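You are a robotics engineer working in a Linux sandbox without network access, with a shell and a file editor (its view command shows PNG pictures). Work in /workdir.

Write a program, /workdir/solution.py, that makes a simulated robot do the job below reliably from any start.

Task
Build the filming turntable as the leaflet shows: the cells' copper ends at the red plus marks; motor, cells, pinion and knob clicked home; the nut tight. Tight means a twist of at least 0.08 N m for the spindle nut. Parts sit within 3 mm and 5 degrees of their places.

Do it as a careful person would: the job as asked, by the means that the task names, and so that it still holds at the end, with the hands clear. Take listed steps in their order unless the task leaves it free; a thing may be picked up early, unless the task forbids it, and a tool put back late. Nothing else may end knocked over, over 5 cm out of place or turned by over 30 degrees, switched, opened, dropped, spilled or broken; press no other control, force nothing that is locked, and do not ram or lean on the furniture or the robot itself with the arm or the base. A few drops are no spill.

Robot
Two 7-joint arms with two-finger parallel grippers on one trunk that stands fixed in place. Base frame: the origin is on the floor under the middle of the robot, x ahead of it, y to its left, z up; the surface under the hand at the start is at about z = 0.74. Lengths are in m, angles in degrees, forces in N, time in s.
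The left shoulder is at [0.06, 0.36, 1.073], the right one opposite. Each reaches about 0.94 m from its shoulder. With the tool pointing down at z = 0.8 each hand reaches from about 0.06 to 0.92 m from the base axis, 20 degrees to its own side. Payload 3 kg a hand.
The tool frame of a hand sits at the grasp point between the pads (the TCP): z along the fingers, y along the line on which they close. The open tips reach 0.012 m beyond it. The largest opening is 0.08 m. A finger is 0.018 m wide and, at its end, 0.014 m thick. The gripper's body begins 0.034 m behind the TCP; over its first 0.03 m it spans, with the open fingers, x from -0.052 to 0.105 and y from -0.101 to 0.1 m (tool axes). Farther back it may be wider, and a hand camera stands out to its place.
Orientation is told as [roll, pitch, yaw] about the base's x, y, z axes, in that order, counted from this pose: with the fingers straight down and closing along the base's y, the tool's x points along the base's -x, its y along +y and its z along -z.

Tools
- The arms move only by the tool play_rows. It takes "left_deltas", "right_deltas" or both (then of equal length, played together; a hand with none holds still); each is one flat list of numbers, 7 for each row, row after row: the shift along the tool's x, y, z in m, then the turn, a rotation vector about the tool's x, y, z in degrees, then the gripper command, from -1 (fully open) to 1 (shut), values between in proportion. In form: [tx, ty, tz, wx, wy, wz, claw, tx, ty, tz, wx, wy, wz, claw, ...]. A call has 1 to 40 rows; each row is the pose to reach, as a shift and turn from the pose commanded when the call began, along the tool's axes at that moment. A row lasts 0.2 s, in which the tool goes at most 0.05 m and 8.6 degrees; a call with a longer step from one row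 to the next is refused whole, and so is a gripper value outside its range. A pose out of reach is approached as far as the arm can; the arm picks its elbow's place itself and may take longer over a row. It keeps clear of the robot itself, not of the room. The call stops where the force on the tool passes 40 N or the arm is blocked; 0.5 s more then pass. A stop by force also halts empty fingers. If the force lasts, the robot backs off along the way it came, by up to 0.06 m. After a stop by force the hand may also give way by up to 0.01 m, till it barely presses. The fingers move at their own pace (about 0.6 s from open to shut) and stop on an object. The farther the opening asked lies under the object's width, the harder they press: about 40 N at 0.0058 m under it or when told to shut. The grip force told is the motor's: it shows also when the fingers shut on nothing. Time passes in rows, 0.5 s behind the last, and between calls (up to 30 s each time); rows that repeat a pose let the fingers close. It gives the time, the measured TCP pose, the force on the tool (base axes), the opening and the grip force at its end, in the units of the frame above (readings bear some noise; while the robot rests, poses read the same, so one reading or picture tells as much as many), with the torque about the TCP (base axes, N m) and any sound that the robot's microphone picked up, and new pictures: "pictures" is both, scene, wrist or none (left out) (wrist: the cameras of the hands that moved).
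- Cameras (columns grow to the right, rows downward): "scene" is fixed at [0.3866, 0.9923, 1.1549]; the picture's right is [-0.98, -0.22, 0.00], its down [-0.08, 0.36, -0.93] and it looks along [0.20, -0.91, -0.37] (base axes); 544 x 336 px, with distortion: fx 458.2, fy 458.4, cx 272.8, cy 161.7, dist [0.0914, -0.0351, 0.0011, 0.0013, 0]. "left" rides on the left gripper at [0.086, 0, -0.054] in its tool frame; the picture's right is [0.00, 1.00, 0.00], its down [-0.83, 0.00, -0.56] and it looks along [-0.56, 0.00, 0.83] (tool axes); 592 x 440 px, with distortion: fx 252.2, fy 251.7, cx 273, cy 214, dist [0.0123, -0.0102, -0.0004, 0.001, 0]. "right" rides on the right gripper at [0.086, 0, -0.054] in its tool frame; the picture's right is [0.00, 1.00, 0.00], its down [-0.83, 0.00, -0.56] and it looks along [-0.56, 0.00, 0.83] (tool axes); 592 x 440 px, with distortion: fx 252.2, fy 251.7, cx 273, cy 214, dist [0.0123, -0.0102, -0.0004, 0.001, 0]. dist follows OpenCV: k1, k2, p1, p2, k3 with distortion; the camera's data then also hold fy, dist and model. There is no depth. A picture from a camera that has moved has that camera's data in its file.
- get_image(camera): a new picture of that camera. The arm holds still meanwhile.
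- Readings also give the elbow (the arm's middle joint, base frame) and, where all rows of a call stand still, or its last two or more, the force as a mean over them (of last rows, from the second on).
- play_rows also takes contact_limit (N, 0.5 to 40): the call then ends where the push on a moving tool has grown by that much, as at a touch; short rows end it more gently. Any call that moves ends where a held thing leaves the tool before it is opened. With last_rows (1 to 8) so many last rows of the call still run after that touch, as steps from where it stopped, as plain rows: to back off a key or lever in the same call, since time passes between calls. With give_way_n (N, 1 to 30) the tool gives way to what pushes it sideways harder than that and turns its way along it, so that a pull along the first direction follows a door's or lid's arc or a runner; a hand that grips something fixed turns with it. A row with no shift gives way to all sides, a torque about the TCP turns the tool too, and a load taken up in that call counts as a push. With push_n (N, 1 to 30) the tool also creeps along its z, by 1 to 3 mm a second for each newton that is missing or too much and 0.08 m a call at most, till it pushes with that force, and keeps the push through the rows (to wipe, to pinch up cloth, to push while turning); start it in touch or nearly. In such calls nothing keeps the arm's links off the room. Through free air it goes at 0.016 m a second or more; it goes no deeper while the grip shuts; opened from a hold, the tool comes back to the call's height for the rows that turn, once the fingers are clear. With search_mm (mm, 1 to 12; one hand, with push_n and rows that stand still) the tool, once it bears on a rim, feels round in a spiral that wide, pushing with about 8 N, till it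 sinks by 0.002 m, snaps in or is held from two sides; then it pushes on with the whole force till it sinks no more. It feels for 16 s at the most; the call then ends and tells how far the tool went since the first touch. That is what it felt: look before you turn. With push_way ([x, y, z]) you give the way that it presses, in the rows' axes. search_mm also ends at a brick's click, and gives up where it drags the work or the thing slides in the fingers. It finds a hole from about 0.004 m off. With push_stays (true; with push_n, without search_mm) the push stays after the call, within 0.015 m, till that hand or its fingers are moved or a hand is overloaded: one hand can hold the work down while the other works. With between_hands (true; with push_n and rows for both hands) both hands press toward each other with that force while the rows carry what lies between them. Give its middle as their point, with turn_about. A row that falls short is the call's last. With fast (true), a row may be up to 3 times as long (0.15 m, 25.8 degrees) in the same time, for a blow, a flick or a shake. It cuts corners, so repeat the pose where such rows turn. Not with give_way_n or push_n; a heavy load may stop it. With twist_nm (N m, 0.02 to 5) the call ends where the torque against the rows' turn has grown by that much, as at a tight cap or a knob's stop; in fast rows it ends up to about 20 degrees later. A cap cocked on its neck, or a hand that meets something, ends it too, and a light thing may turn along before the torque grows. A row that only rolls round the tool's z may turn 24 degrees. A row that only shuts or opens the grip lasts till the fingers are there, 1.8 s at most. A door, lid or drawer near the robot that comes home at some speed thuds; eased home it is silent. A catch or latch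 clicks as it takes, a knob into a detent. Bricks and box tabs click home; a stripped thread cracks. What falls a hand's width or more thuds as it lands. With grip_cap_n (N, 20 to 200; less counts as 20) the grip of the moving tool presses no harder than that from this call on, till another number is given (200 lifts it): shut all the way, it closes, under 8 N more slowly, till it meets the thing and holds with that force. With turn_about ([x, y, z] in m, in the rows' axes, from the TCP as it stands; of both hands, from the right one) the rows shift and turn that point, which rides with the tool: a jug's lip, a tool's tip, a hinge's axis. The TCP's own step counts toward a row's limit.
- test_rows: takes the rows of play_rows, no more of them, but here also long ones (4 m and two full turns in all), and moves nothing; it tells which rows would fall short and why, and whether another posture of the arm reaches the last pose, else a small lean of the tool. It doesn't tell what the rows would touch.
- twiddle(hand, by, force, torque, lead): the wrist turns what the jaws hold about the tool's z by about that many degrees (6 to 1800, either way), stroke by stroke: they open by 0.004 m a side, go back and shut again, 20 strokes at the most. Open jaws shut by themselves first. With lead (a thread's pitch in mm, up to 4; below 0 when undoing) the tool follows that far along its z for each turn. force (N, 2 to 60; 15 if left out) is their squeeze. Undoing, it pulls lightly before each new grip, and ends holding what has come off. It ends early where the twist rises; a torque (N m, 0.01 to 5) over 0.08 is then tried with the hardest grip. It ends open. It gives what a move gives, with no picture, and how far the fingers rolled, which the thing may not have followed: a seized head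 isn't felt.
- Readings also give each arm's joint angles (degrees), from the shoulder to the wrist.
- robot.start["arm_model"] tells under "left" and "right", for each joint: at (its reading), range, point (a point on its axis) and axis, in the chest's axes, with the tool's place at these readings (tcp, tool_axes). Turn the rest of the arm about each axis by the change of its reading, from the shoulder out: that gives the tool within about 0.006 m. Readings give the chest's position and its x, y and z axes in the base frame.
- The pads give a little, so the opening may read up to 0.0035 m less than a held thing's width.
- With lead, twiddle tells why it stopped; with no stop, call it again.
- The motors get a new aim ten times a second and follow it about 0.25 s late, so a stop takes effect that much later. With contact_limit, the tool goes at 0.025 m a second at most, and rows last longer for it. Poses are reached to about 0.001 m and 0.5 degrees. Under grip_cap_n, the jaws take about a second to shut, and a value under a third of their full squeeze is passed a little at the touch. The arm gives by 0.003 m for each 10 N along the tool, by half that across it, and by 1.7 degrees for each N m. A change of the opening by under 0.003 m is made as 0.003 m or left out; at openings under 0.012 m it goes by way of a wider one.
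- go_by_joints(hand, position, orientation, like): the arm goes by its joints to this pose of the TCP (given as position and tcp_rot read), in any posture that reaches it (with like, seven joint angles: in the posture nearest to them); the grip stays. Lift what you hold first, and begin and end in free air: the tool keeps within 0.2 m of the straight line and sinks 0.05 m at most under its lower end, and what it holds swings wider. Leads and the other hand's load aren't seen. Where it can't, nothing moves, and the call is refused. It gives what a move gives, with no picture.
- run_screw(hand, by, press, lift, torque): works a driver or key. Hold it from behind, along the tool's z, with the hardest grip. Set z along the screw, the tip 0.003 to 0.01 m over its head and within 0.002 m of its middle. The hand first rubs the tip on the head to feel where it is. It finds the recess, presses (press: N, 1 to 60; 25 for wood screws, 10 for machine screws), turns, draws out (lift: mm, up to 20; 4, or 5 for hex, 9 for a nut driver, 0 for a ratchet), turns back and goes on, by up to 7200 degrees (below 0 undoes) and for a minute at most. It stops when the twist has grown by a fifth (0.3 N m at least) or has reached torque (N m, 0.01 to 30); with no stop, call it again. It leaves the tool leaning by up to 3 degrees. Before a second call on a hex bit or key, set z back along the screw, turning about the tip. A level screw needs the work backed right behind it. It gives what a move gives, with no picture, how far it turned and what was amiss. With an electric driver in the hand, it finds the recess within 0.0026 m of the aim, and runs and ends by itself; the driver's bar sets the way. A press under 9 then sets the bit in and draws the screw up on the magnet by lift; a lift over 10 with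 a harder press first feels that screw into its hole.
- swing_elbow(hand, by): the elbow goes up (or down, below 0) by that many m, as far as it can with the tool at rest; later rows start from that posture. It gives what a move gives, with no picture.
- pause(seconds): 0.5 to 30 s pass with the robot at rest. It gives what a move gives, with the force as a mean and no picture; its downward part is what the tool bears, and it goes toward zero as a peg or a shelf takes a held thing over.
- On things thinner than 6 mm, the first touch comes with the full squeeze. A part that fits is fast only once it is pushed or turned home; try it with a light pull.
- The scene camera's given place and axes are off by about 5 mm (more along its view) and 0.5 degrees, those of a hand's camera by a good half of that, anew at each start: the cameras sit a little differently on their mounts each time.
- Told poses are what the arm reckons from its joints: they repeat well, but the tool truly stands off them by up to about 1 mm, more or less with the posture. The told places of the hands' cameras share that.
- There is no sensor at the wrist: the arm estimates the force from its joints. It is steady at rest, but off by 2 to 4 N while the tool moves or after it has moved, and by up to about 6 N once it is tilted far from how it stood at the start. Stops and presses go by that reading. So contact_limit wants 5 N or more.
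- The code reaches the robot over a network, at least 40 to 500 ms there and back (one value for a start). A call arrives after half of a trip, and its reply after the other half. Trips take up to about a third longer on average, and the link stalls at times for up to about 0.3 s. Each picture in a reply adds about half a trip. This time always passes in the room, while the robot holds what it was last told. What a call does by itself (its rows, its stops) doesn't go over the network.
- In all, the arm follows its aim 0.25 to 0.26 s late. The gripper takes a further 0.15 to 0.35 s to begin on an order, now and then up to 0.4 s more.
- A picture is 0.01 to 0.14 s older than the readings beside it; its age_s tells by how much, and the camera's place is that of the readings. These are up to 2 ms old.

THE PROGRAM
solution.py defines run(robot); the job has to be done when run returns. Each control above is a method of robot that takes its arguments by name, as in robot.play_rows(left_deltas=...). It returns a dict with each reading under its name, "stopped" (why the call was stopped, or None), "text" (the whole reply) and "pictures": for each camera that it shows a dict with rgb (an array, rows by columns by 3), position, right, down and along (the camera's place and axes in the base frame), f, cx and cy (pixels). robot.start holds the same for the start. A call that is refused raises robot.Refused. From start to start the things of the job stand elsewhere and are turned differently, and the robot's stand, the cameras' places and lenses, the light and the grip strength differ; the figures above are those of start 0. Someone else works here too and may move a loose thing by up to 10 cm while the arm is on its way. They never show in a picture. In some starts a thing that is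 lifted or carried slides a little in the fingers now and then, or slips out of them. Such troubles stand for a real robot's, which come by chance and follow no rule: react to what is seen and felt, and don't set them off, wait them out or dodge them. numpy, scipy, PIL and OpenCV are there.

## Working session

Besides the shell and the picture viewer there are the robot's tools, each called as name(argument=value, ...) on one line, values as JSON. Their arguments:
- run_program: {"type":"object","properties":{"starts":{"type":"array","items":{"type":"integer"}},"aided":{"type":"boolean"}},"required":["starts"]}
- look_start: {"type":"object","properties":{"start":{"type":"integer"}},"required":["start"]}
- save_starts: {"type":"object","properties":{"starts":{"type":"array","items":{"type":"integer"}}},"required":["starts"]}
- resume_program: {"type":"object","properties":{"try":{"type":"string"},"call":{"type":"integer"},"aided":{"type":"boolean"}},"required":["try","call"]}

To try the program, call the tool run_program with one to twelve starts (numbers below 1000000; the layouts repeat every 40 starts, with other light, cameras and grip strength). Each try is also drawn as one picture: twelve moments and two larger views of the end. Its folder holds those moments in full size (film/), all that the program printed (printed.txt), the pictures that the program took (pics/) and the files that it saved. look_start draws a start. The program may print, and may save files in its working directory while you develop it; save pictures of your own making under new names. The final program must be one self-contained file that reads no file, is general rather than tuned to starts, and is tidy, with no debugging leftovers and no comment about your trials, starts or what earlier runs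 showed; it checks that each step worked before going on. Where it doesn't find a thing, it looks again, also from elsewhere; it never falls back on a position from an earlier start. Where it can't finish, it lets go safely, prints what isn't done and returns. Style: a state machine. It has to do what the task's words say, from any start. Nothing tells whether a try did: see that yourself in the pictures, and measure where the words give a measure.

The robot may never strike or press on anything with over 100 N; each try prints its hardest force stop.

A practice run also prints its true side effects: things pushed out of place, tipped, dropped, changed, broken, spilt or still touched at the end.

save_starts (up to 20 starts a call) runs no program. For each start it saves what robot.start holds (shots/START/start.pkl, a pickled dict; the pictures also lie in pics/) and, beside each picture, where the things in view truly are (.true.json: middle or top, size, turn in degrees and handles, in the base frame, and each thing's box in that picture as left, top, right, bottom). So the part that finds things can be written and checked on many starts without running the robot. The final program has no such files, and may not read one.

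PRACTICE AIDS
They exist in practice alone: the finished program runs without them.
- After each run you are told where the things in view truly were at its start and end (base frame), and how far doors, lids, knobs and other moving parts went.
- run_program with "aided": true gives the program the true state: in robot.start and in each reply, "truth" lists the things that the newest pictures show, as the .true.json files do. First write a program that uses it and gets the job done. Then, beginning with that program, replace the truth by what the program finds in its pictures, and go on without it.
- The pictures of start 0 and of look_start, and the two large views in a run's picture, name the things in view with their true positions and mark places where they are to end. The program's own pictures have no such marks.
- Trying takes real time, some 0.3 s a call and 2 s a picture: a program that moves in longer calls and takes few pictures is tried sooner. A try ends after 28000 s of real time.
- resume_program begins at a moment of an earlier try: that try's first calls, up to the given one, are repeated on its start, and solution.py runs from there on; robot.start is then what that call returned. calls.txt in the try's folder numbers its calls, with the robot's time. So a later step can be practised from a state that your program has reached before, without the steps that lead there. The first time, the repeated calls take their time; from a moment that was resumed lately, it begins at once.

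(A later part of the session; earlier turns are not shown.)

```bash
cd /workdir && cat src/10_geometry.py src/20_kit.py
```

```text
"""Builds the filming turntable from the kit, in the order of its leaflet.

The hand cameras find the housing, the board and the parts by fitting solid models to the
pictures. A state machine then takes each part through: look, pick, carry, seat, check.
Lengths are in millimetres and angles in degrees; frames are 4 x 4 matrices.
"""
import copy
import itertools
from dataclasses import dataclass
from enum import Enum, auto
from functools import cached_property, lru_cache

import cv2
import numpy as np
from scipy.spatial.transform import Rotation

X, Y, Z = np.eye(3)
TABLE_Z = 740.0
BOARD_Z = TABLE_Z + 8.0


# ---------------------------------------------------------------------------------------------
# Frames
# ---------------------------------------------------------------------------------------------

def unit(v):
    return v / np.maximum(np.linalg.norm(v, axis=-1, keepdims=True), 1e-12)


def turn(vector):
    """Rotation matrix of a rotation vector in degrees."""
    return cv2.Rodrigues(np.radians(np.asarray(vector, float)))[0]


def turn_vector(rotation):
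    return Rotation.from_matrix(rotation).as_rotvec(degrees=True)


def angle_between(a, b):
    return np.degrees(np.arccos(np.clip(unit(a) @ unit(b), -1, 1)))


def swing(a, b):
    """The shortest rotation that takes direction a to direction b."""
    axis = np.cross(a, b)
    if np.linalg.norm(axis) < 1e-9:
        axis = np.cross(a, X if abs(unit(a)[0]) < 0.9 else Y)
    return turn(unit(axis) * angle_between(a, b))


def frame(place=(0, 0, 0), rotation=None):
    result = np.eye(4)
    result[:3, 3] = place
    if rotation is not None:
        result[:3, :3] = rotation
    return result


def level_frame(x, y, z, yaw=0.0):
    return frame((x, y, z), turn(Z * yaw))


def axis_frame(place, axis):
    """A frame for a round thing: its z is the given axis, and its y is level."""
    return frame(place, turn(Z * heading(axis)) @ turn(Y * angle_between(axis, Z)))


def inverse(pose):
    return frame(-pose[:3, :3].T @ pose[:3, 3], pose[:3, :3].T)


def carry(pose, points):
    return np.asarray(points, float) @ pose[:3, :3].T + pose[:3, 3]


def shifted(pose, shift):
    return frame(pose[:3, 3] + shift, pose[:3, :3])


def nudged(pose, change):
    """The pose shifted along its own axes by change[:3] and turned about them by change[3:]."""
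    return pose @ frame(change[:3], turn(change[3:6]))


def lattice(step, *halves):
    """Points a step apart that fill a box of these half widths."""
    lines = [step * np.arange(-round(half / step), round(half / step) + 1) for half in halves]
    return np.array(list(itertools.product(*lines)), float)


def heading(vector):
    return np.degrees(np.arctan2(vector[..., 1], vector[..., 0]))


def wrap(angle, middle=0.0):
    return (angle - middle + 180) % 360 - 180 + middle


def ramp(value, low, high):
    """0 at low, 1 at high, and linear in between."""
    return np.clip((value - low) / (high - low), 0, 1)


# ---------------------------------------------------------------------------------------------
# Solids, and what a camera sees of them
# ---------------------------------------------------------------------------------------------

SKIN = 0.15
CORNERS = np.array(list(itertools.product((-1, 1), repeat=3)))


def midpoints(half, spacing):
    count = max(1, int(round(2 * half / spacing)))
    return (np.arange(count) + 0.5) * 2 * half / count - half, 2 * half / count


def slab(origin, rays, half):
    rays = np.where(np.abs(rays) < 1e-9, 1e-9, rays)
    a, b = (-half - origin) / rays, (half - origin) / rays
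    return np.minimum(a, b), np.maximum(a, b)


class Round:
    """A cylinder or tube along z, with the paint of its side and of its ends."""

    def __init__(self, radius, low, high, side='grey', ends=None, bore=0.0, at=(0, 0), bevel=0.0,
                 toothed=False):
        self.pose = frame((*at, (low + high) / 2))
        self.radius, self.bore, self.bevel, self.sharpness = radius, bore, bevel, 0.3 if toothed else 1.0
        self.half = np.array([radius, radius, (high - low) / 2])
        self.paint, self.ends = side, ends or side

    @staticmethod
    def ring(radius, spacing):
        count = max(10, int(2 * np.pi * radius / spacing))
        angle = 2 * np.pi * (np.arange(count) + 0.5) / count
        return np.column_stack([np.cos(angle), np.sin(angle), 0 * angle]), 2 * np.pi * radius / count

    def creases(self, spacing):
        """Points on the sharp edges, and the piece of edge that each stands for."""
        for radius, weight in ((0 if self.bevel else self.radius, self.sharpness), (self.bore, 1.0)):
            out, step = self.ring(radius, spacing)
            for sign in (-1, 1) if radius else ():
                yield out * radius + Z * sign * self.half, np.cross(Z, out) * step * weight

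    def outline(self, eye, spacing):
        """The same for the lines along which the side and the rounded rims turn away from the eye."""
        for end in (-Z, Z) if self.bevel else ():
            out, step = self.ring(self.radius, spacing)
            core = out * (self.radius - self.bevel) + end * (self.half[2] - self.bevel)
            outward, endward = np.sum((eye - core) * out, axis=1)[:, None], ((eye - core) @ end)[:, None]
            normal = unit(np.abs(endward) * out * (outward * endward < 0) + np.abs(outward) * end)
            yield core + (self.bevel - SKIN / 2) * normal, np.cross(Z, out) * step
        far = np.hypot(eye[0], eye[1])
        if far > self.radius and self.half[2] > 0.5:
            heights, step = midpoints(self.half[2] - self.bevel, spacing)
            for sign in (-1, 1):
                angle = np.arctan2(eye[1], eye[0]) + sign * np.arccos(self.radius / far)
                foot = self.radius * np.array([np.cos(angle), np.sin(angle), 0])
                yield foot + heights[:, None] * Z, np.tile(Z * step, (len(heights), 1))

    def faces(self, spacing):
        """Points on the surface, the area vector of each, and their paint."""
        heights, rise = midpoints(self.half[2], spacing)
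        for radius, sign, paint in ((self.radius, 1, self.paint), (self.bore, -1, 'black')):
            out, step = self.ring(radius, spacing)
            for z in heights if radius else ():
                yield out * radius + Z * z, sign * out * step * rise, paint
        radii, width = midpoints((self.radius - self.bore) / 2, spacing)
        for radius in radii + (self.radius + self.bore) / 2:
            out, step = self.ring(radius, spacing)
            for sign in (-1, 1):
                yield out * radius + Z * sign * self.half, 0 * out + Z * sign * step * width, self.ends

    def hit(self, origin, rays):
        """How far each ray goes till it meets the solid."""
        a = np.maximum(rays[:, 0] ** 2 + rays[:, 1] ** 2, 1e-12)
        b, c = rays[:, :2] @ origin[:2], origin[:2] @ origin[:2]

        def crossing(radius):
            root = b * b - a * (c - radius * radius)
            width = np.sqrt(np.maximum(root, 0))
            return np.where(root > 0, (-b - width) / a, np.inf), (-b + width) / a

        skin = SKIN + 0.45 * self.bevel
        near, far = slab(origin[2], rays[:, 2], max(self.half[2] - skin, 0.01))
        enter, leave = crossing(self.radius - skin)
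        near, far = np.maximum(near, enter), np.minimum(far, leave)
        if self.bore:
            enter, leave = crossing(self.bore + SKIN)
            near = np.where((near > enter) & (near < leave), leave, near)
        return np.where((near < far) & (near > 0), near, np.inf)


class Block:
    """A box, given by its extent along x, y and z in a frame."""

    def __init__(self, xs, ys, zs, paint='grey', within=None):
        extent = np.array([xs, ys, zs], float)
        self.pose = (np.eye(4) if within is None else within) @ frame(extent.mean(axis=1))
        self.half, self.paint = np.abs(extent[:, 1] - extent[:, 0]) / 2, paint

    def creases(self, spacing):
        for k, axis in enumerate((X, Y, Z)):
            places, step = midpoints(self.half[k], spacing)
            for corner in CORNERS[CORNERS[:, k] > 0] * self.half * (1 - axis):
                yield corner + places[:, None] * axis, np.tile(axis * step, (len(places), 1))

    def outline(self, eye, spacing):
        return ()

    def faces(self, spacing):
        for k, axis in enumerate((X, Y, Z)):
            us, du = midpoints(self.half[k - 1], spacing)
            vs, dv = midpoints(self.half[k - 2], spacing)
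            grid = np.zeros((len(us) * len(vs), 3))
            grid[:, k - 1], grid[:, k - 2] = np.repeat(us, len(vs)), np.tile(vs, len(us))
            for sign in (-1, 1):
                yield grid + sign * self.half * axis, 0 * grid + sign * axis * du * dv, self.paint

    def hit(self, origin, rays):
        near, far = slab(origin, rays, np.maximum(self.half - SKIN, 0.01))
        near, far = np.maximum.reduce(near.T.copy()), np.minimum.reduce(far.T.copy())
        return np.where((near < far) & (near > 0), near, np.inf)


class Shape:
    """A rigid thing made of cylinders and boxes; spacing and patch set how finely it is sampled."""

    def __init__(self, solids, spacing=1.5, patch=2.5):
        self.solids, self.spacing, self.patch = solids, spacing, patch
        self.inward = [inverse(solid.pose) for solid in solids]

    def at(self, pose):
        """Its solids, moved to a pose."""
        solids = [copy.copy(solid) for solid in self.solids]
        for solid in solids:
            solid.pose = pose @ solid.pose
        return solids

    @staticmethod
    def gather(items):
        moved = [(carry(s.pose, p), v @ s.pose[:3, :3].T) for s, (p, v) in items]
        return tuple(np.concatenate([m[k] for m in moved] + [np.empty((0, 3))]) for k in (0, 1))

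    @cached_property
    def creases(self):
        return self.gather((s, c) for s in self.solids for c in s.creases(self.spacing))

    @cached_property
    def faces(self):
        faces = [(s, f) for s in self.solids for f in s.faces(self.patch) if f[2] != 'mirror']
        paints = np.concatenate([[list(PAINTS).index(f[2])] * len(f[0]) for _, f in faces])
        return *self.gather((s, f[:2]) for s, f in faces), paints

    @cached_property
    def cloud(self):
        return np.vstack([self.creases[0], self.faces[0]])

    @cached_property
    def radius(self):
        return np.linalg.norm(self.cloud, axis=1).max()

    @cached_property
    def flat(self):
        return np.ptp(self.cloud[:, 2]) < self.radius / 2

    def depth(self, eye, rays):
        """How far each ray from the eye goes till it meets the shape."""
        first = np.full(len(rays), np.inf)
        for solid, inward in zip(self.solids, self.inward):
            middle = solid.pose[:3, 3] - eye
            near = np.flatnonzero((rays @ middle) ** 2 > middle @ middle - solid.half @ solid.half)
            if len(near):
                met = solid.hit(carry(inward, eye), rays[near] @ inward[:3, :3].T)
                first[near] = np.minimum(first[near], met)
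        return first

    def hides(self, eye, points):
        """Which of the points the shape covers, as seen from the eye."""
        reach = np.linalg.norm(points - eye, axis=1)
        return self.depth(eye, (points - eye) / reach[:, None]) < reach - 0.1

    def edges(self, eye):
        """The edges that the eye sees: points, and the piece of edge at each."""
        outline = self.gather((solid, line) for solid, inward in zip(self.solids, self.inward)
                              for line in solid.outline(carry(inward, eye), self.spacing))
        points, pieces = (np.vstack(pair) for pair in zip(self.creases, outline))
        seen = ~self.hides(eye, points)
        return points[seen], pieces[seen]

    def surface(self, eye):
        """The surface that the eye sees: points, the area that each shows, and their paint."""
        spots, areas, paints = self.faces
        shown = np.sum(areas * unit(eye - spots), axis=1)
        seen = np.flatnonzero(shown > 0)
        seen = seen[~self.hides(eye, spots[seen])]
        return spots[seen], shown[seen], paints[seen]


# ---------------------------------------------------------------------------------------------
# The kit and the hand
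# ---------------------------------------------------------------------------------------------

def cradle(x, y, floor):
    """Two U-shaped saddles for a cell that lies along y."""
    for dy in (-18, 18):
        ys = (y + dy - 3, y + dy + 3)
        yield Block((x - 7.6, x + 7.6), ys, (floor, floor + 4))
        for sign in (-1, 1):
            yield Block((x + sign * 7.6, x + sign * 10.6), ys, (floor, floor + 11))


def fork(within, floor, top):
    """Two slotted plates for a roller whose axle lies along y."""
    for sign in (-1, 1):
        ys = (sign * 5.9, sign * 8.9)
        yield Block((-2.5, 2.5), ys, (floor, top - 7), within=within)
        for side in (-1, 1):
            yield Block((side * 2.5, side * 6.6), ys, (floor, top), within=within)


FORKS = [level_frame(0, 0, 0, yaw) @ frame((0, 70, 0)) for yaw in (-120, 120, 0)]
PLUS_MARKS = [(45, -19), (-45, -19)]
POST = (19.3, -39.5)

HOUSING = Shape(
    [Round(90, 2, 34, bore=86), Round(86, 2, 6),
     Round(8, 6, 24), Round(4, 24, 65),
     Round(16.8, 6, 12, bore=14.4, at=(0, -52)),
     Round(5, 6, 24, at=POST), Round(2, 24, 37, at=POST),
     Block((-126, -88), (-21, 21), (0, 21.6)), Round(3, 22, 30, at=(-108, 0))]
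    + [s for x in (45, -45) for s in cradle(x, 18, 6)]
    + [Block((x - 5, x + 5), ys, (6, 23)) for x in (45, -45) for ys in ((-10.5, -7), (43, 46.5))]
    + [s for place in FORKS for s in fork(place, 6, 35)]
    + [Block((x - a, x + a), (y - b, y + b), (6, 6.3), 'red')
       for x, y in PLUS_MARKS for a, b in ((4, 0.8), (0.8, 4))],
    spacing=2.5, patch=6)

RIM = Shape(HOUSING.solids[:2], spacing=4, patch=15)

SLAB = Shape([Block((-165, 165), (-400, 400), (TABLE_Z - BOARD_Z, 0), 'board')])
HOLDERS = Shape(
    [s for x in (-60, -110) for s in cradle(x, 165, 0)]
    + [s for x in (-5, 45, 95) for s in fork(frame((x, 165, 0)), 0, 19)]
    + [Block((-35, 65), (y - 3, y + 3), (0, 7)) for y in (245, 345)]
    + [Round(12, 0, 7, at=(-25, -225)), Round(3.5, 7, 11, at=(-25, -225)),
       Round(6, 0, 7, at=(-100, -215)), Round(1.5, 7, 11, at=(-100, -215)),
       Round(5, 0, 7, at=(-35, -150)), Round(1.5, 7, 11, at=(-35, -150))],
    spacing=2, patch=4)
LEAFLET = Shape([Block((-3, 3), (-235, 235), (0, 330), within=frame((165, 0, -8), turn(Y * 36)))])
BENCH_HALF = 620        # a wall may stand at either end of the bench
WALLS = Shape([Block((-400, 400), (sign * BENCH_HALF, sign * 900), (0, 500)) for sign in (-1, 1)])

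MOTOR = Shape([Round(13.7, -13, -5, 'steel'), Round(13.7, -5, 1.5, 'navy'), Round(13.7, 1.5, 3.8, 'steel'),
               Round(4.5, 3.8, 5, 'brass'), Round(2, 5, 13, 'steel')])
CELL = Shape([Round(7.1, -24, 11, 'green'), Round(7.1, 11, 24, 'copper', 'green')])
PINION = Shape([Round(9, -4.5, 4.5, 'brass', bore=2.05, toothed=True)], patch=2)
SMALL_GEAR = Shape([Round(14.3, -6, 0, 'red', bore=2.2, toothed=True), Round(6.3, 0, 6, 'red', bore=2.2)])
LARGE_GEAR = Shape([Round(30.2, -7, -1, 'blue', bore=4.15, toothed=True), Round(12, -1, 7, 'blue', bore=4.15)],
                   spacing=2, patch=4)
ROLLER = Shape([Round(8, -5, 5, 'orange', bevel=1.2), Round(2, -11, -5, 'steel'), Round(2, 5, 11, 'steel')],
               spacing=1.2, patch=2)
KNOB = Shape([Round(11, -8, 2.5, 'black'), Round(11, 2.5, 7.8, 'black', bevel=1), Round(8, 7.5, 8.3, 'mirror')])
PLATTER = Shape([Round(92, -8, -4, 'black', bore=4.15), Round(85.6, -4, -3.9, 'mirror', bore=83.8),
                 Round(17, -4, 8, 'black', 'steel', bore=4.15)], spacing=4, patch=10)
NUT = Shape([Round(13, -6.5, 6.5, 'steel', bore=4.05)])
PLINTH = Shape([Round(28, -15, 16)], spacing=2.5, patch=5)


@dataclass(frozen=True, eq=False)
class Kind:
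    """A kind of part. Heights along its axis count from its middle, rises from its seat."""
    name: str
    shape: Shape
    paint: str                  # the paint that it is spotted by
    seats: list                 # its places, in the housing's frame
    width: float                # across where it is gripped
    entry: float                # the rise at which it can first touch
    mouth: float                # below this rise it has found its way in
    levels: tuple = (0,)        # heights at which it may be gripped, the best first
    makeshift: tuple = ()       # further heights, and skews of the hand, for shifting it out of a tight spot
    floor: float = -99          # the fingertips stay above this height
    slant: float = 35           # how far the hand may lean while seating it
    clicks: bool = False
    lies: bool = False          # its axis is level, at rest and in its seat
    reversible: bool = False    # its two ends are alike
    blinds: bool = False        # it fills the camera's view when held
    lead: float = 0             # the pitch of its thread
    leeway: float = 2.5         # how far off its seat it may seem to be
    sure: float = 0.17          # the quality of a close sighting that can be trusted


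LEAFLET_ORDER = [
    Kind('motor', MOTOR, 'steel', [frame((0, -52, 19))], width=27.4, entry=7, mouth=5,
         floor=-4.5, clicks=True, sure=0.28),
    Kind('cell', CELL, 'green', [axis_frame((x, 18, 17), -Y) for x, _ in PLUS_MARKS], width=14.2,
         entry=13, mouth=7, levels=(0, -3, 3, -6, 6), makeshift=((11, 0), (15, 0), (19, 0), (0, 90)),
         clicks=True, lies=True),
    Kind('pinion', PINION, 'brass', [frame((0, -52, 28.5))], width=17.4, entry=8, mouth=4,
         floor=-4.5, clicks=True, reversible=True),
    Kind('small gear', SMALL_GEAR, 'red', [frame((*POST, 30))], width=12.6, entry=14, mouth=9,
         levels=(3.2,), floor=0.8),
    Kind('large gear', LARGE_GEAR, 'blue', [frame((0, 0, 31))], width=23.4, entry=42, mouth=36,
         levels=(3.5,), floor=0),
    Kind('roller', ROLLER, 'orange', [place @ axis_frame((0, 0, 30), Y) for place in FORKS], width=15.8,
         entry=13, mouth=4, makeshift=((0, 15), (0, 30), (0, 45), (0, 60), (0, 75), (0, 90)),
         lies=True, reversible=True),
    Kind('knob', KNOB, 'black', [frame((-108, 0, 30))], width=22, entry=9, mouth=5, levels=(2,),
         clicks=True, sure=0.22),
    Kind('platter', PLATTER, 'black', [frame((0, 0, 46.7))], width=34, entry=27.5, mouth=22.5,
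         levels=(3,), floor=-2.5, blinds=True),
    Kind('nut', NUT, 'steel', [frame((0, 0, 60.8))], width=26, entry=12, mouth=9, levels=(1,),
         floor=-4.5, slant=3, reversible=True, lead=1.25, sure=0.39),
    Kind('plinth', PLINTH, 'grey', [frame((0, 0, 58))], width=56, entry=26, mouth=15, levels=(9,),
         reversible=True, leeway=1.6, sure=0.53),
]
LOOK_ALIKES = [kind for kind in LEAFLET_ORDER if kind.shape in (MOTOR, KNOB, NUT)]

FINGER_TIP, PAD_GIVE = 12.0, 1.0
HAND_BODY = Shape([Block((-20, 20), (-101, 101), (-60, -34)), Block((-30, 30), (-103, 103), (-110, -60)),
                   Block((-53, -30), (-18, 18), (-85, -45)), Block((73, 111), (-16, 16), (-84, -46)),
                   Round(55, -250, -110)], spacing=5, patch=5)
FINGER = Shape([Block((-9, 9), (0, 14.5), (-7, FINGER_TIP)), Block((-9.5, 9.5), (8, 20), (-15, -7)),
                Block((-10.5, 10.5), (10, 26.5), (-34, -15))], spacing=3, patch=3.5)


def fingers(opening):
    return [solid for yaw in (0, 180) for solid in FINGER.at(level_frame(0, 0, 0, yaw) @ frame(Y * opening / 2))]


@lru_cache(maxsize=None)
def hand_cloud(narrow, wide):
    """Points, in the tool's frame, on all that the hand sweeps between two openings."""
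    def underside(shape):
        return np.vstack([shape.creases[0], shape.faces[0][shape.faces[1][:, 2] > 0]])

    tips = underside(Shape(fingers(wide), FINGER.spacing, FINGER.patch))
    pads = underside(Shape(fingers(narrow + 6), FINGER.spacing, FINGER.patch))
    swept = np.vstack([tips, pads[np.abs(pads[:, 1]) < wide / 2 + 10]])
    return np.vstack([underside(HAND_BODY) + Z * 2, swept[np.abs(swept[:, 1]) > narrow / 2 + 2.9]])
```

```bash
cd /workdir && cat src/30_vision.py src/35_find.py
```

```text
# ---------------------------------------------------------------------------------------------
# Pictures
# ---------------------------------------------------------------------------------------------

# Middle and spread of each paint in (log red/green, log blue/green, log brightness).
PAINTS = {
    'board': ((-0.28, 0.20, -0.55), (0.08, 0.06, 0.6)),
    'table': ((0.19, -0.23, -0.4), (0.06, 0.06, 0.6)),
    'grey': ((0.01, 0.02, -0.4), (0.08, 0.08, 0.6)),
    'steel': ((0.01, 0.03, -0.8), (0.1, 0.1, 0.8)),
    'black': ((0.0, 0.07, -1.6), (0.12, 0.11, 0.4)),
    'navy': ((-0.29, 0.43, -1.6), (0.2, 0.22, 0.45)),
    'red': ((1.0, 0.0, -1.2), (0.3, 0.12, 0.55)),
    'blue': ((-0.48, 0.7, -1.05), (0.2, 0.2, 0.55)),
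    'green': ((-0.72, -0.48, -1.35), (0.23, 0.19, 0.55)),
    'brass': ((0.25, -0.85, -1.0), (0.15, 0.3, 0.6)),
    'copper': ((0.46, -0.63, -1.1), (0.15, 0.22, 0.55)),
    'orange': ((0.7, -0.6, -1.1), (0.22, 0.25, 0.55)),
}
GROUNDS, NEUTRALS = ('board', 'table'), ('grey', 'steel', 'black')
MISTAKEN_FOR = {'red': ('orange', 'brass'), 'orange': ('red', 'brass'), 'brass': ('red', 'orange'),
                'navy': ('steel', 'black')}
EDGE_WAYS = 8
EDGE_VARIANCE = 3.0


def sample(image, pixels):
    pixels = pixels.astype(np.float32)
    return cv2.remap(image, pixels[..., 0], pixels[..., 1], cv2.INTER_LINEAR)


class Lens:
    """What is learnt about a hand camera: how it sits off its told place, and its white."""

    def __init__(self):
        self.error = np.zeros(6)
        self.white = np.full(3, 200.0)
        self.known = False


class View:
    """A picture from a hand camera, freed of distortion."""

    def __init__(self, picture, lens, tool, opening):
        self.lens, self.tool, self.opening = lens, tool, opening
        axes = np.column_stack([picture[name] for name in ('right', 'down', 'along')])
        self.told = frame(1000 * np.array(picture['position']), Rotation.from_matrix(axes).as_matrix())
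        self.focal = np.array([picture['f'], picture.get('fy', picture['f'])])
        self.centre = np.array([picture['cx'], picture['cy']], float)
        self.size = picture['rgb'].shape[1::-1]
        matrix = np.diag([*self.focal, 1])
        matrix[:2, 2] = self.centre
        maps = cv2.initUndistortRectifyMap(matrix, np.array(picture.get('dist', [0.0] * 5), float),
                                           None, matrix, self.size, cv2.CV_32FC1)
        self.image = cv2.remap(picture['rgb'].astype(np.float32), *maps, cv2.INTER_CUBIC,
                               borderMode=cv2.BORDER_REPLICATE).clip(0, 255)
        self.renew()

    def renew(self):
        """Takes over what is now known about the lens."""
        self.pose = nudged(self.told, self.lens.error)
        self.eye = self.pose[:3, 3]
        for name in ('clear', 'layers'):
            self.__dict__.pop(name, None)

    def flatten(self, points):
        """Pixels of points that are given in the camera's frame."""
        return points[..., :2] / np.maximum(points[..., 2:], 1) * self.focal + self.centre

    def pixels(self, points):
        return self.flatten(carry(inverse(self.pose), points))

    def index(self, pixels):
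        return (np.clip(pixels[..., 1] + 0.5, 0, self.size[1] - 1).astype(int),
                np.clip(pixels[..., 0] + 0.5, 0, self.size[0] - 1).astype(int))

    def beside(self, shape, pose):
        """1 at the pixels that the shape leaves free."""
        rows, columns = np.mgrid[1:self.size[1]:3, 1:self.size[0]:3]
        flat = (np.column_stack([columns.ravel(), rows.ravel()]) - self.centre) / self.focal
        camera = inverse(pose) @ self.pose
        rays = unit(np.column_stack([flat, np.ones(len(flat))])) @ camera[:3, :3].T
        free = np.isinf(shape.depth(camera[:3, 3], rays))
        free = cv2.resize(free.reshape(rows.shape).astype(np.uint8), self.size)
        return cv2.erode(free, np.ones((5, 5)), borderValue=0)

    @cached_property
    def clear(self):
        """1 at the pixels that the hand leaves free."""
        return self.beside(Shape(HAND_BODY.solids + fingers(self.opening)), self.tool).astype(np.float32)

    def without(self, shape, pose):
        """The same view, but blind where the shape is."""
        view = copy.copy(self)
        view.renew()
        view.clear = self.clear * self.beside(shape, pose)
        return view

    def colours(self):
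        logs = np.log(cv2.GaussianBlur(self.image, (0, 0), 0.7) / self.lens.white + 0.05)
        return np.dstack([logs[..., 0] - logs[..., 1], logs[..., 2] - logs[..., 1], logs.mean(axis=2)])

    def likeness(self):
        """For each paint and pixel: from -1 where it is surely something else to 1 where it is that."""
        colour = self.colours().transpose(2, 0, 1).astype(np.float32)
        chance = np.array([(1 + sum(((c - m) / s) ** 2 for c, m, s in zip(colour, *paint)) / 4) ** -3
                           for paint in PAINTS.values()])
        named = dict(zip(PAINTS, chance))
        rival = np.array([0.02 + sum(named[other] for other in GROUNDS if other != name)
                          + 0.25 * sum(named[other] for other in MISTAKEN_FOR.get(name, ()))
                          for name in PAINTS])
        likeness = (chance - rival) / (chance + rival)
        glare = 1.3 * ramp(self.image.max(axis=2), 225, 250) - 1
        likeness[len(GROUNDS):] = np.maximum(likeness[len(GROUNDS):], glare)
        return likeness

    @cached_property
    def layers(self):
        """How well, in percent, each pixel suits an edge of each direction and each paint."""
        logs = np.log(cv2.GaussianBlur(self.image, (0, 0), 0.8) + 25)
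        dx, dy = (cv2.Sobel(logs, cv2.CV_32F, k, 1 - k, scale=1 / 8) for k in (1, 0))
        xx, xy, yy = ((a * b).mean(axis=2) for a, b in ((dx, dx), (dx, dy), (dy, dy)))
        strongest = cv2.dilate(xx + yy, np.ones((5, 5))) + 0.02 ** 2
        edges = [cv2.GaussianBlur(((yy - xx) * np.cos(a) - 2 * xy * np.sin(a)) / strongest, (0, 0), 0.7)
                 for a in np.arange(EDGE_WAYS, dtype=np.float32) * 2 * np.pi / EDGE_WAYS]
        edges = np.clip(edges, 0, 0.8) * 1.6 - 0.3
        return (np.concatenate([edges, self.likeness()]) * (100 * self.clear)).astype(np.int8)

    def paint(self, name):
        return self.layers[EDGE_WAYS + list(PAINTS).index(name)] / np.float32(100)

    def agreement(self, shape, pose, shifts, cover=None):
        """The evidence for the shape at the pose moved by each shift, and the most it could be."""
        eye = carry(inverse(pose), self.eye)
        local = inverse(self.pose) @ pose
        points, pieces = shape.edges(eye)
        spots, areas, paints = shape.surface(eye)
        along = self.flatten(carry(local, points + pieces)) - self.flatten(carry(local, points))
        way = np.rint(np.arctan2(along[:, 1], along[:, 0]) / np.pi * EDGE_WAYS).astype(int) % EDGE_WAYS
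        lengths = np.linalg.norm(np.cross(pieces, unit(points - eye)), axis=1)
        points = np.vstack([points, spots])
        weights = np.r_[lengths, max(2.5 / shape.radius, 0.06) * areas]
        whole = weights.sum()
        if cover is not None:
            weights *= ~cover.hides(self.eye, carry(pose, points))
        points = carry(local, points)
        x, y, z = np.float32(points.T)[:, None] + np.float32(self.pose[:3, :3].T @ shifts.T)[:, :, None]
        columns, rows = ((along / z * float(focal) + float(centre + 0.5)).clip(0, size - 1).astype(np.int32)
                         for along, focal, centre, size in zip((x, y), self.focal, self.centre, self.size))
        cells = (np.int32(np.r_[way, EDGE_WAYS + paints]) * self.size[1] + rows) * self.size[0] + columns
        most = 0.4 * whole + 0.6 * weights @ self.clear[self.index(self.flatten(points))]
        return self.layers.take(cells) @ np.float32(weights / 100), most

    def find_edges(self, shape, pose, reach, cover=None):
        """Where the picture has the shape's edges: model points, pixels, normals and weights."""
        points, pieces = shape.edges(carry(inverse(pose), self.eye))
        pixels = self.pixels(carry(pose, points))
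        along = self.pixels(carry(pose, points + 0.1 * pieces)) - pixels
        weights = np.minimum(10 * np.linalg.norm(along, axis=1), 4) * self.clear[self.index(pixels)]
        if cover is not None:
            weights *= ~cover.hides(self.eye, carry(pose, points))
        along = unit(along)
        normals = along[:, ::-1] * (-1, 1)
        steps = np.arange(-2 * np.ceil(reach) - 3, 2 * np.ceil(reach) + 4) / 2
        line = pixels[:, None] + steps[:, None] * normals[:, None]
        profile = sum(sample(self.image, line + k * along[:, None]) for k in (-1.2, 0, 1.2)) / 3
        slope = np.linalg.norm(profile[:, 4:] + profile[:, 3:-1] - profile[:, 1:-3] - profile[:, :-4], axis=2)
        before, here, after, steps = slope[:, :-2], slope[:, 1:-1], slope[:, 2:], steps[3:-3]
        merit = (here > before) * (here >= after) * np.sqrt(here) * np.exp(-(steps / reach) ** 2)
        best = np.arange(len(points)), merit.argmax(axis=1)
        bend = np.maximum(2 * here[best] - before[best] - after[best], 1e-6)
        offsets = steps[best[1]] + np.clip((after[best] - before[best]) / bend / 4, -0.25, 0.25)
        weights *= (merit[best] > 0) * ramp(here[best], 10, 50)
        return points, pixels + offsets[:, None] * normals, normals, weights


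def fit(shape, views, place, doubt, reaches=(3, 2, 1.5, 1.5), cover=None):
    """The parameters for which the shape's edges lie best on those of the pictures.

    place(parameters, view) is the shape's pose, and doubt tells how far from 0 each may well be.
    """
    doubt = np.array(doubt, float)
    parameters = np.zeros(len(doubt))
    for reach in reaches:
        found = [view.find_edges(shape, place(parameters, view), reach, cover) for view in views]
        weights = np.concatenate([edge[3] for edge in found])

        def misses(trial):
            return np.concatenate([
                np.sum((view.pixels(carry(place(trial, view), points)) - pixels) * normals, axis=1)
                for view, (points, pixels, normals, _) in zip(views, found)])

        miss = misses(parameters)
        slopes = np.column_stack([(misses(parameters + 0.01 * way) - miss) / 0.01
                                  for way in np.eye(len(doubt))])
        step = np.zeros(len(doubt))
        for _ in range(5):
            trust = weights / (1 + ((miss + slopes @ step) / (0.35 * reach)) ** 2) ** 2 / EDGE_VARIANCE
            step = -np.linalg.solve(slopes.T @ (trust[:, None] * slopes) + np.diag(doubt ** -2),
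                                    slopes.T @ (trust * miss) + parameters / doubt ** 2)
        parameters = parameters + step
    return parameters


# ---------------------------------------------------------------------------------------------
# Finding things in pictures
# ---------------------------------------------------------------------------------------------

CELL_SIZE = 2.0
PLAN = np.stack(np.meshgrid(np.arange(240, 1020, CELL_SIZE), np.arange(-700, 720, CELL_SIZE),
                            indexing='ij'), axis=-1)


def balance_white(views):
    """Sets the white of the views' lens so that board and table have their known colours."""
    for _ in range(3):
        colours = np.vstack([view.colours()[view.clear > 0][::7] for view in views])
        known = np.array([PAINTS[name][0] for name in ('board', 'table')])
        casts = [np.median(colours[np.linalg.norm(colours[:, :2] - paint[:2], axis=1) < 0.2] - paint, axis=0)
                 for paint in known]
        red, blue, light = np.nan_to_num(np.mean(casts, axis=0))
        views[0].lens.white = views[0].lens.white * np.exp(np.array([red, 0, blue]) + light)
    for view in views:
        view.renew()


def from_above(views, layer, z):
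    """The mean of a layer of the views on a level plane."""
    points = np.dstack([PLAN, np.full(PLAN.shape[:2], z)])
    total, weight = 0.0, 1e-9
    for view in views:
        pixels = view.pixels(points)
        share = sample(view.clear, pixels) * unit(view.eye - points)[..., 2] ** 4
        total, weight = total + share * sample(np.float32(layer(view)), pixels), weight + share
    return np.float32(total / weight)


def disc_mean(plan, radius):
    offsets = np.arange(-int(radius / CELL_SIZE), int(radius / CELL_SIZE) + 1) * CELL_SIZE
    disc = (np.hypot(*np.meshgrid(offsets, offsets)) <= radius).astype(np.float32)
    return cv2.filter2D(plan, -1, disc / disc.sum())


def peaks(plan, count, apart, least):
    """The places of the highest peaks of a plan."""
    plan = plan.copy()
    for _ in range(count):
        cell = np.unravel_index(plan.argmax(), plan.shape)
        if plan[cell] < least:
            return
        yield PLAN[cell]
        plan[np.linalg.norm(PLAN - PLAN[cell], axis=2) < apart] = -np.inf


@dataclass
class Sighting:
    """How well a shape at a pose agrees with pictures: in all, and as a share of the most possible."""
    evidence: float
    quality: float
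    pose: np.ndarray

    @property
    def merit(self):
        return self.evidence * max(self.quality, 0.01)


def match(shape, views, poses, shifts, cover=None):
    """For each pose, the best of its shifts; the best of these first."""
    found = []
    for pose in poses:
        evidence, most = map(sum, zip(*(view.agreement(shape, pose, shifts, cover) for view in views)))
        best = evidence.argmax()
        found.append(Sighting(evidence[best], evidence[best] / max(most, 1), shifted(pose, shifts[best])))
    return sorted(found, key=lambda sighting: -sighting.evidence)


def best_views(views, point, count, radius=20.0):
    """Those of the views that show the surroundings of a point, the nearest and steepest first."""
    around = point + lattice(radius / 1.4, radius / 1.4, radius / 1.4, 0)
    worth = [view.clear[view.index(view.pixels(around))].mean() ** 3
             * unit(view.eye - point)[2] / np.linalg.norm(view.eye - point) for view in views]
    return [views[k] for k in np.argsort(worth)[::-1][:count] if worth[k] > 0.15 * max(worth)]


def spot_housing(views):
    """The housing's pose to within a few millimetres, or None."""
    white = from_above(views, lambda view: np.minimum(view.paint('grey'), view.colours()[..., 2] + 1),
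                       BOARD_Z + 25)
    found = []
    for x, y in peaks(2 * disc_mean(white, 88) - 1.8 * disc_mean(white, 120), 3, 100, 0.2):
        near = best_views(views, np.array([x, y, BOARD_Z]), 1, 80)
        middle = match(RIM, near, [frame((x, y, BOARD_Z))], lattice(2, 24, 24, 8))[0].pose
        found += match(HOUSING, near, [middle @ level_frame(0, 0, 0, yaw) for yaw in range(0, 360, 3)],
                       lattice(1.5, 1.5, 1.5, 0))[:1]
    best = max(found, key=lambda sighting: sighting.evidence, default=None)
    return best.pose if best and best.quality > 0.15 else None


def calibrate(views, housing):
    """Finds how the views' camera sits on its mount; gives the housing's pose as it then shows."""
    lens = views[0].lens
    equations, offsets = [np.diag([0, 0, 1, 0.1, 0.1, 0.1])], [np.zeros(6)]
    housing = shifted(housing, Z * (BOARD_Z - housing[2, 3]))
    for view in views:
        seen = match(RIM, [view], [housing], lattice(2, 18, 18, 12))[0].pose
        equations.append(np.hstack([np.eye(3), -view.pose[:3, :3]]))
        offsets.append(seen[:3, 3] - housing[:3, 3])
    rough = np.linalg.lstsq(np.vstack(equations), np.concatenate(offsets), rcond=None)[0]
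    housing, lens.error = shifted(housing, rough[:3] * (1, 1, 0)), lens.error + np.r_[rough[3:], 0, 0, 0]
    for view in views:
        view.renew()
    housing = match(HOUSING, views, [housing @ level_frame(0, 0, 0, yaw) for yaw in range(-4, 5)],
                    lattice(1, 0, 0, 0))[0].pose

    def placed(values):
        return housing @ level_frame(*values[6:10])

    def apparent(values, view):
        wobble = values[10 + 3 * views.index(view):][:3]
        camera = shifted(nudged(view.told, lens.error + values[:6]), wobble)
        return view.pose @ inverse(camera) @ placed(values)

    values = fit(HOUSING, views, apparent, [5, 5, 5, 0.5, 0.5, 0.5, 9, 9, 0.5, 3] + [0.3] * 3 * len(views),
                 reaches=(4, 3, 2, 2, 1.5, 1.5))
    lens.error = lens.error + values[:6]
    for view in views:
        view.renew()
    return placed(values)


def spot_board(views, housing):
    """The board's pose. Its cradles and forks tell which end is which."""
    blue = from_above(views, lambda view: view.paint('board'), BOARD_Z)
    solid = cv2.morphologyEx((blue > 0).astype(np.uint8), cv2.MORPH_OPEN, np.ones((7, 7)))
    near = np.linalg.norm(PLAN - housing[:2, 3], axis=2) < 650
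    (x, y), (length, width), yaw = cv2.minAreaRect(PLAN[(solid > 0) & near].astype(np.float32))
    yaw += 90 * (length > width)
    rough = match(HOLDERS, views, [level_frame(x, y, BOARD_Z, yaw + extra) for extra in (-1, 0, 1, 179, 180, 181)],
                  lattice(2, 16, 16, 0))[0].pose
    values = fit(HOLDERS, views, lambda v, view: rough @ level_frame(v[0], v[1], 0, v[2]), [5, 5, 2])
    return rough @ level_frame(values[0], values[1], 0, values[2])


def directions(apart, most=180):
    """Directions about so many degrees apart, up to an angle from z."""
    for tilt in np.arange(0, most + 0.01, apart):
        count = max(1, round(360 * np.sin(np.radians(tilt)) / apart))
        for yaw in np.arange(count) * 360 / count:
            yield turn(Z * yaw) @ turn(Y * tilt) @ Z


def rate(shape, views, pose, cover=None):
    return match(shape, views, [pose], np.zeros((1, 3)), cover)[0]


def polish(shape, views, pose, doubt=(3, 3, 3, 10, 10), cover=None):
    """The pose of a round thing, fitted to its edges."""
    return nudged(pose, np.r_[fit(shape, views, lambda v, _: nudged(pose, np.r_[v, 0]), doubt, cover=cover), 0])


def surroundings(centre):
    """The shifts from a roughly known place at which a part is looked for."""
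    return lattice(2, 14, 14, 10) + Z * max(TABLE_Z + 13 - centre[2], 0)


def spot_part(kind, views, centre):
    """The best sighting of a part near a roughly known place, taking it to rest level."""
    axes = [turn(Z * yaw) @ X for yaw in range(0, 180 if kind.reversible else 360, 15)] if kind.lies else [Z]
    pose = match(kind.shape, views, [axis_frame(centre, axis) for axis in axes], surroundings(centre))[0].pose
    return match(kind.shape, views, [pose], lattice(0.7, 2, 2, 2))[0]


def find_pose(kind, views, centre, cover):
    """The best sighting of a part near a roughly known place, however it lies."""
    shape = kind.shape
    apart = min(22.5, 300 / shape.radius)
    most = 4 * apart if shape.flat else 90 if kind.reversible else 180

    def scan(apart, shifts):
        return match(shape, views, [axis_frame(centre, axis) for axis in directions(apart, most)], shifts, cover)

    starts = spot_part(kind, views, centre), scan(min(2 * most / 3, 45), surroundings(centre))[0]
    centre = max(starts, key=lambda sighting: sighting.evidence).pose[:3, 3]
    rough = scan(apart, lattice(2, 6, 6, 6))
    found = []
    for pose in (sighting.pose for sighting in rough[:5]):
        for lean, step in ((apart / 2, 1), (apart / 4, 0.5)):
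            leans = [pose @ frame(0, swing(Z, axis)) for axis in directions(lean, lean)]
            pose = match(shape, views, leans, lattice(step, 2 * step, 2 * step, 2 * step), cover)[0].pose
        found.append(rate(shape, views, polish(shape, views, pose, cover=cover), cover))
    best = max(found, key=lambda sighting: sighting.evidence)
    centre, axis = best.pose[:3, 3], best.pose[:3, 2]
    if kind.reversible and axis[2] < 0:
        axis = -axis

    # Parts mostly rest level, so a slant has to show clearly.
    level = axis_frame(centre, axis * (1, 1, 0) if kind.lies else Z)
    level = match(shape, views, [level], lattice(0.5, 1.5, 1.5, 1.5), cover)[0].pose
    level = polish(shape, views, level, (3, 3, 3, 10 if kind.lies else 0.01, 0.01), cover)
    flat = rate(shape, views, level, cover)
    if flat.evidence > 0.88 * best.evidence and angle_between(level[:3, 2], axis) < 16:
        best, axis = flat, level[:3, 2] if kind.lies else Z
    return Sighting(best.evidence, best.quality, axis_frame(best.pose[:3, 3], axis))


def follow(shape, views, pose, cover, reach, height, tilt):
    """The sighting of a thing that is within the reach of the pose; height and tilt are as doubtful as given."""
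    shifts = lattice(reach / 5, reach, reach, height)
    scores = sum(view.agreement(shape, pose, shifts, cover)[0] for view in views)
    rough = shifted(pose, shifts[np.argmax(scores * (1 - 0.03 * np.linalg.norm(shifts, axis=1)))])

    def place(values, _=None):
        return frame(rough[:3, 3] + values[:3], turn(values[3:]) @ rough[:3, :3])

    return rate(shape, views, place(fit(shape, views, place, (1.5, 1.5, height, tilt, tilt, 3), cover=cover)), cover)


def slid(held, x, z, pitch):
    """A part's pose in the tool's frame, changed in the ways that the pads allow."""
    return frame(held[:3, 3] + (x, 0, z), turn(Y * pitch) @ held[:3, :3])


def squared(seen, meant):
    """The pose in the tool's frame that a part takes as the pads shut on it."""
    x, _, z = seen[:3, 3] - meant[:3, 3]
    return slid(meant, x, z, turn_vector(swing(meant[:3, 2], seen[:3, 2]))[1])


def follow_held(shape, views, held):
    """The pose of a part in the tool's frame: as it was, unless the views show that it has slid."""
    shifts, found = lattice(0.5, 0, 0, 9), []
    for pitch in range(-20, 21, 4):
        scores = sum(view.agreement(shape, view.tool @ slid(held, 0, 0, pitch), shifts @ view.tool[:3, :3].T)[0]
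                     for view in views)
        scores = scores * (1 - 0.02 * np.linalg.norm(shifts, axis=1) - 0.01 * abs(pitch))
        found.append((scores.max(), *shifts[scores.argmax(), ::2], pitch))
    rough = np.array(max(found)[1:])
    _, z, pitch = rough + fit(shape, views, lambda v, view: view.tool @ slid(held, *rough + v), (0.05, 1, 2))
    moved = slid(held, 0, z, pitch * (abs(pitch) > 3 + 60 / shape.radius))
    before, after = (np.mean([rate(shape, [view], view.tool @ pose).quality for view in views]) for pose in (held, moved))
    return moved if after > max(before + 0.09, 0.12) else held
```

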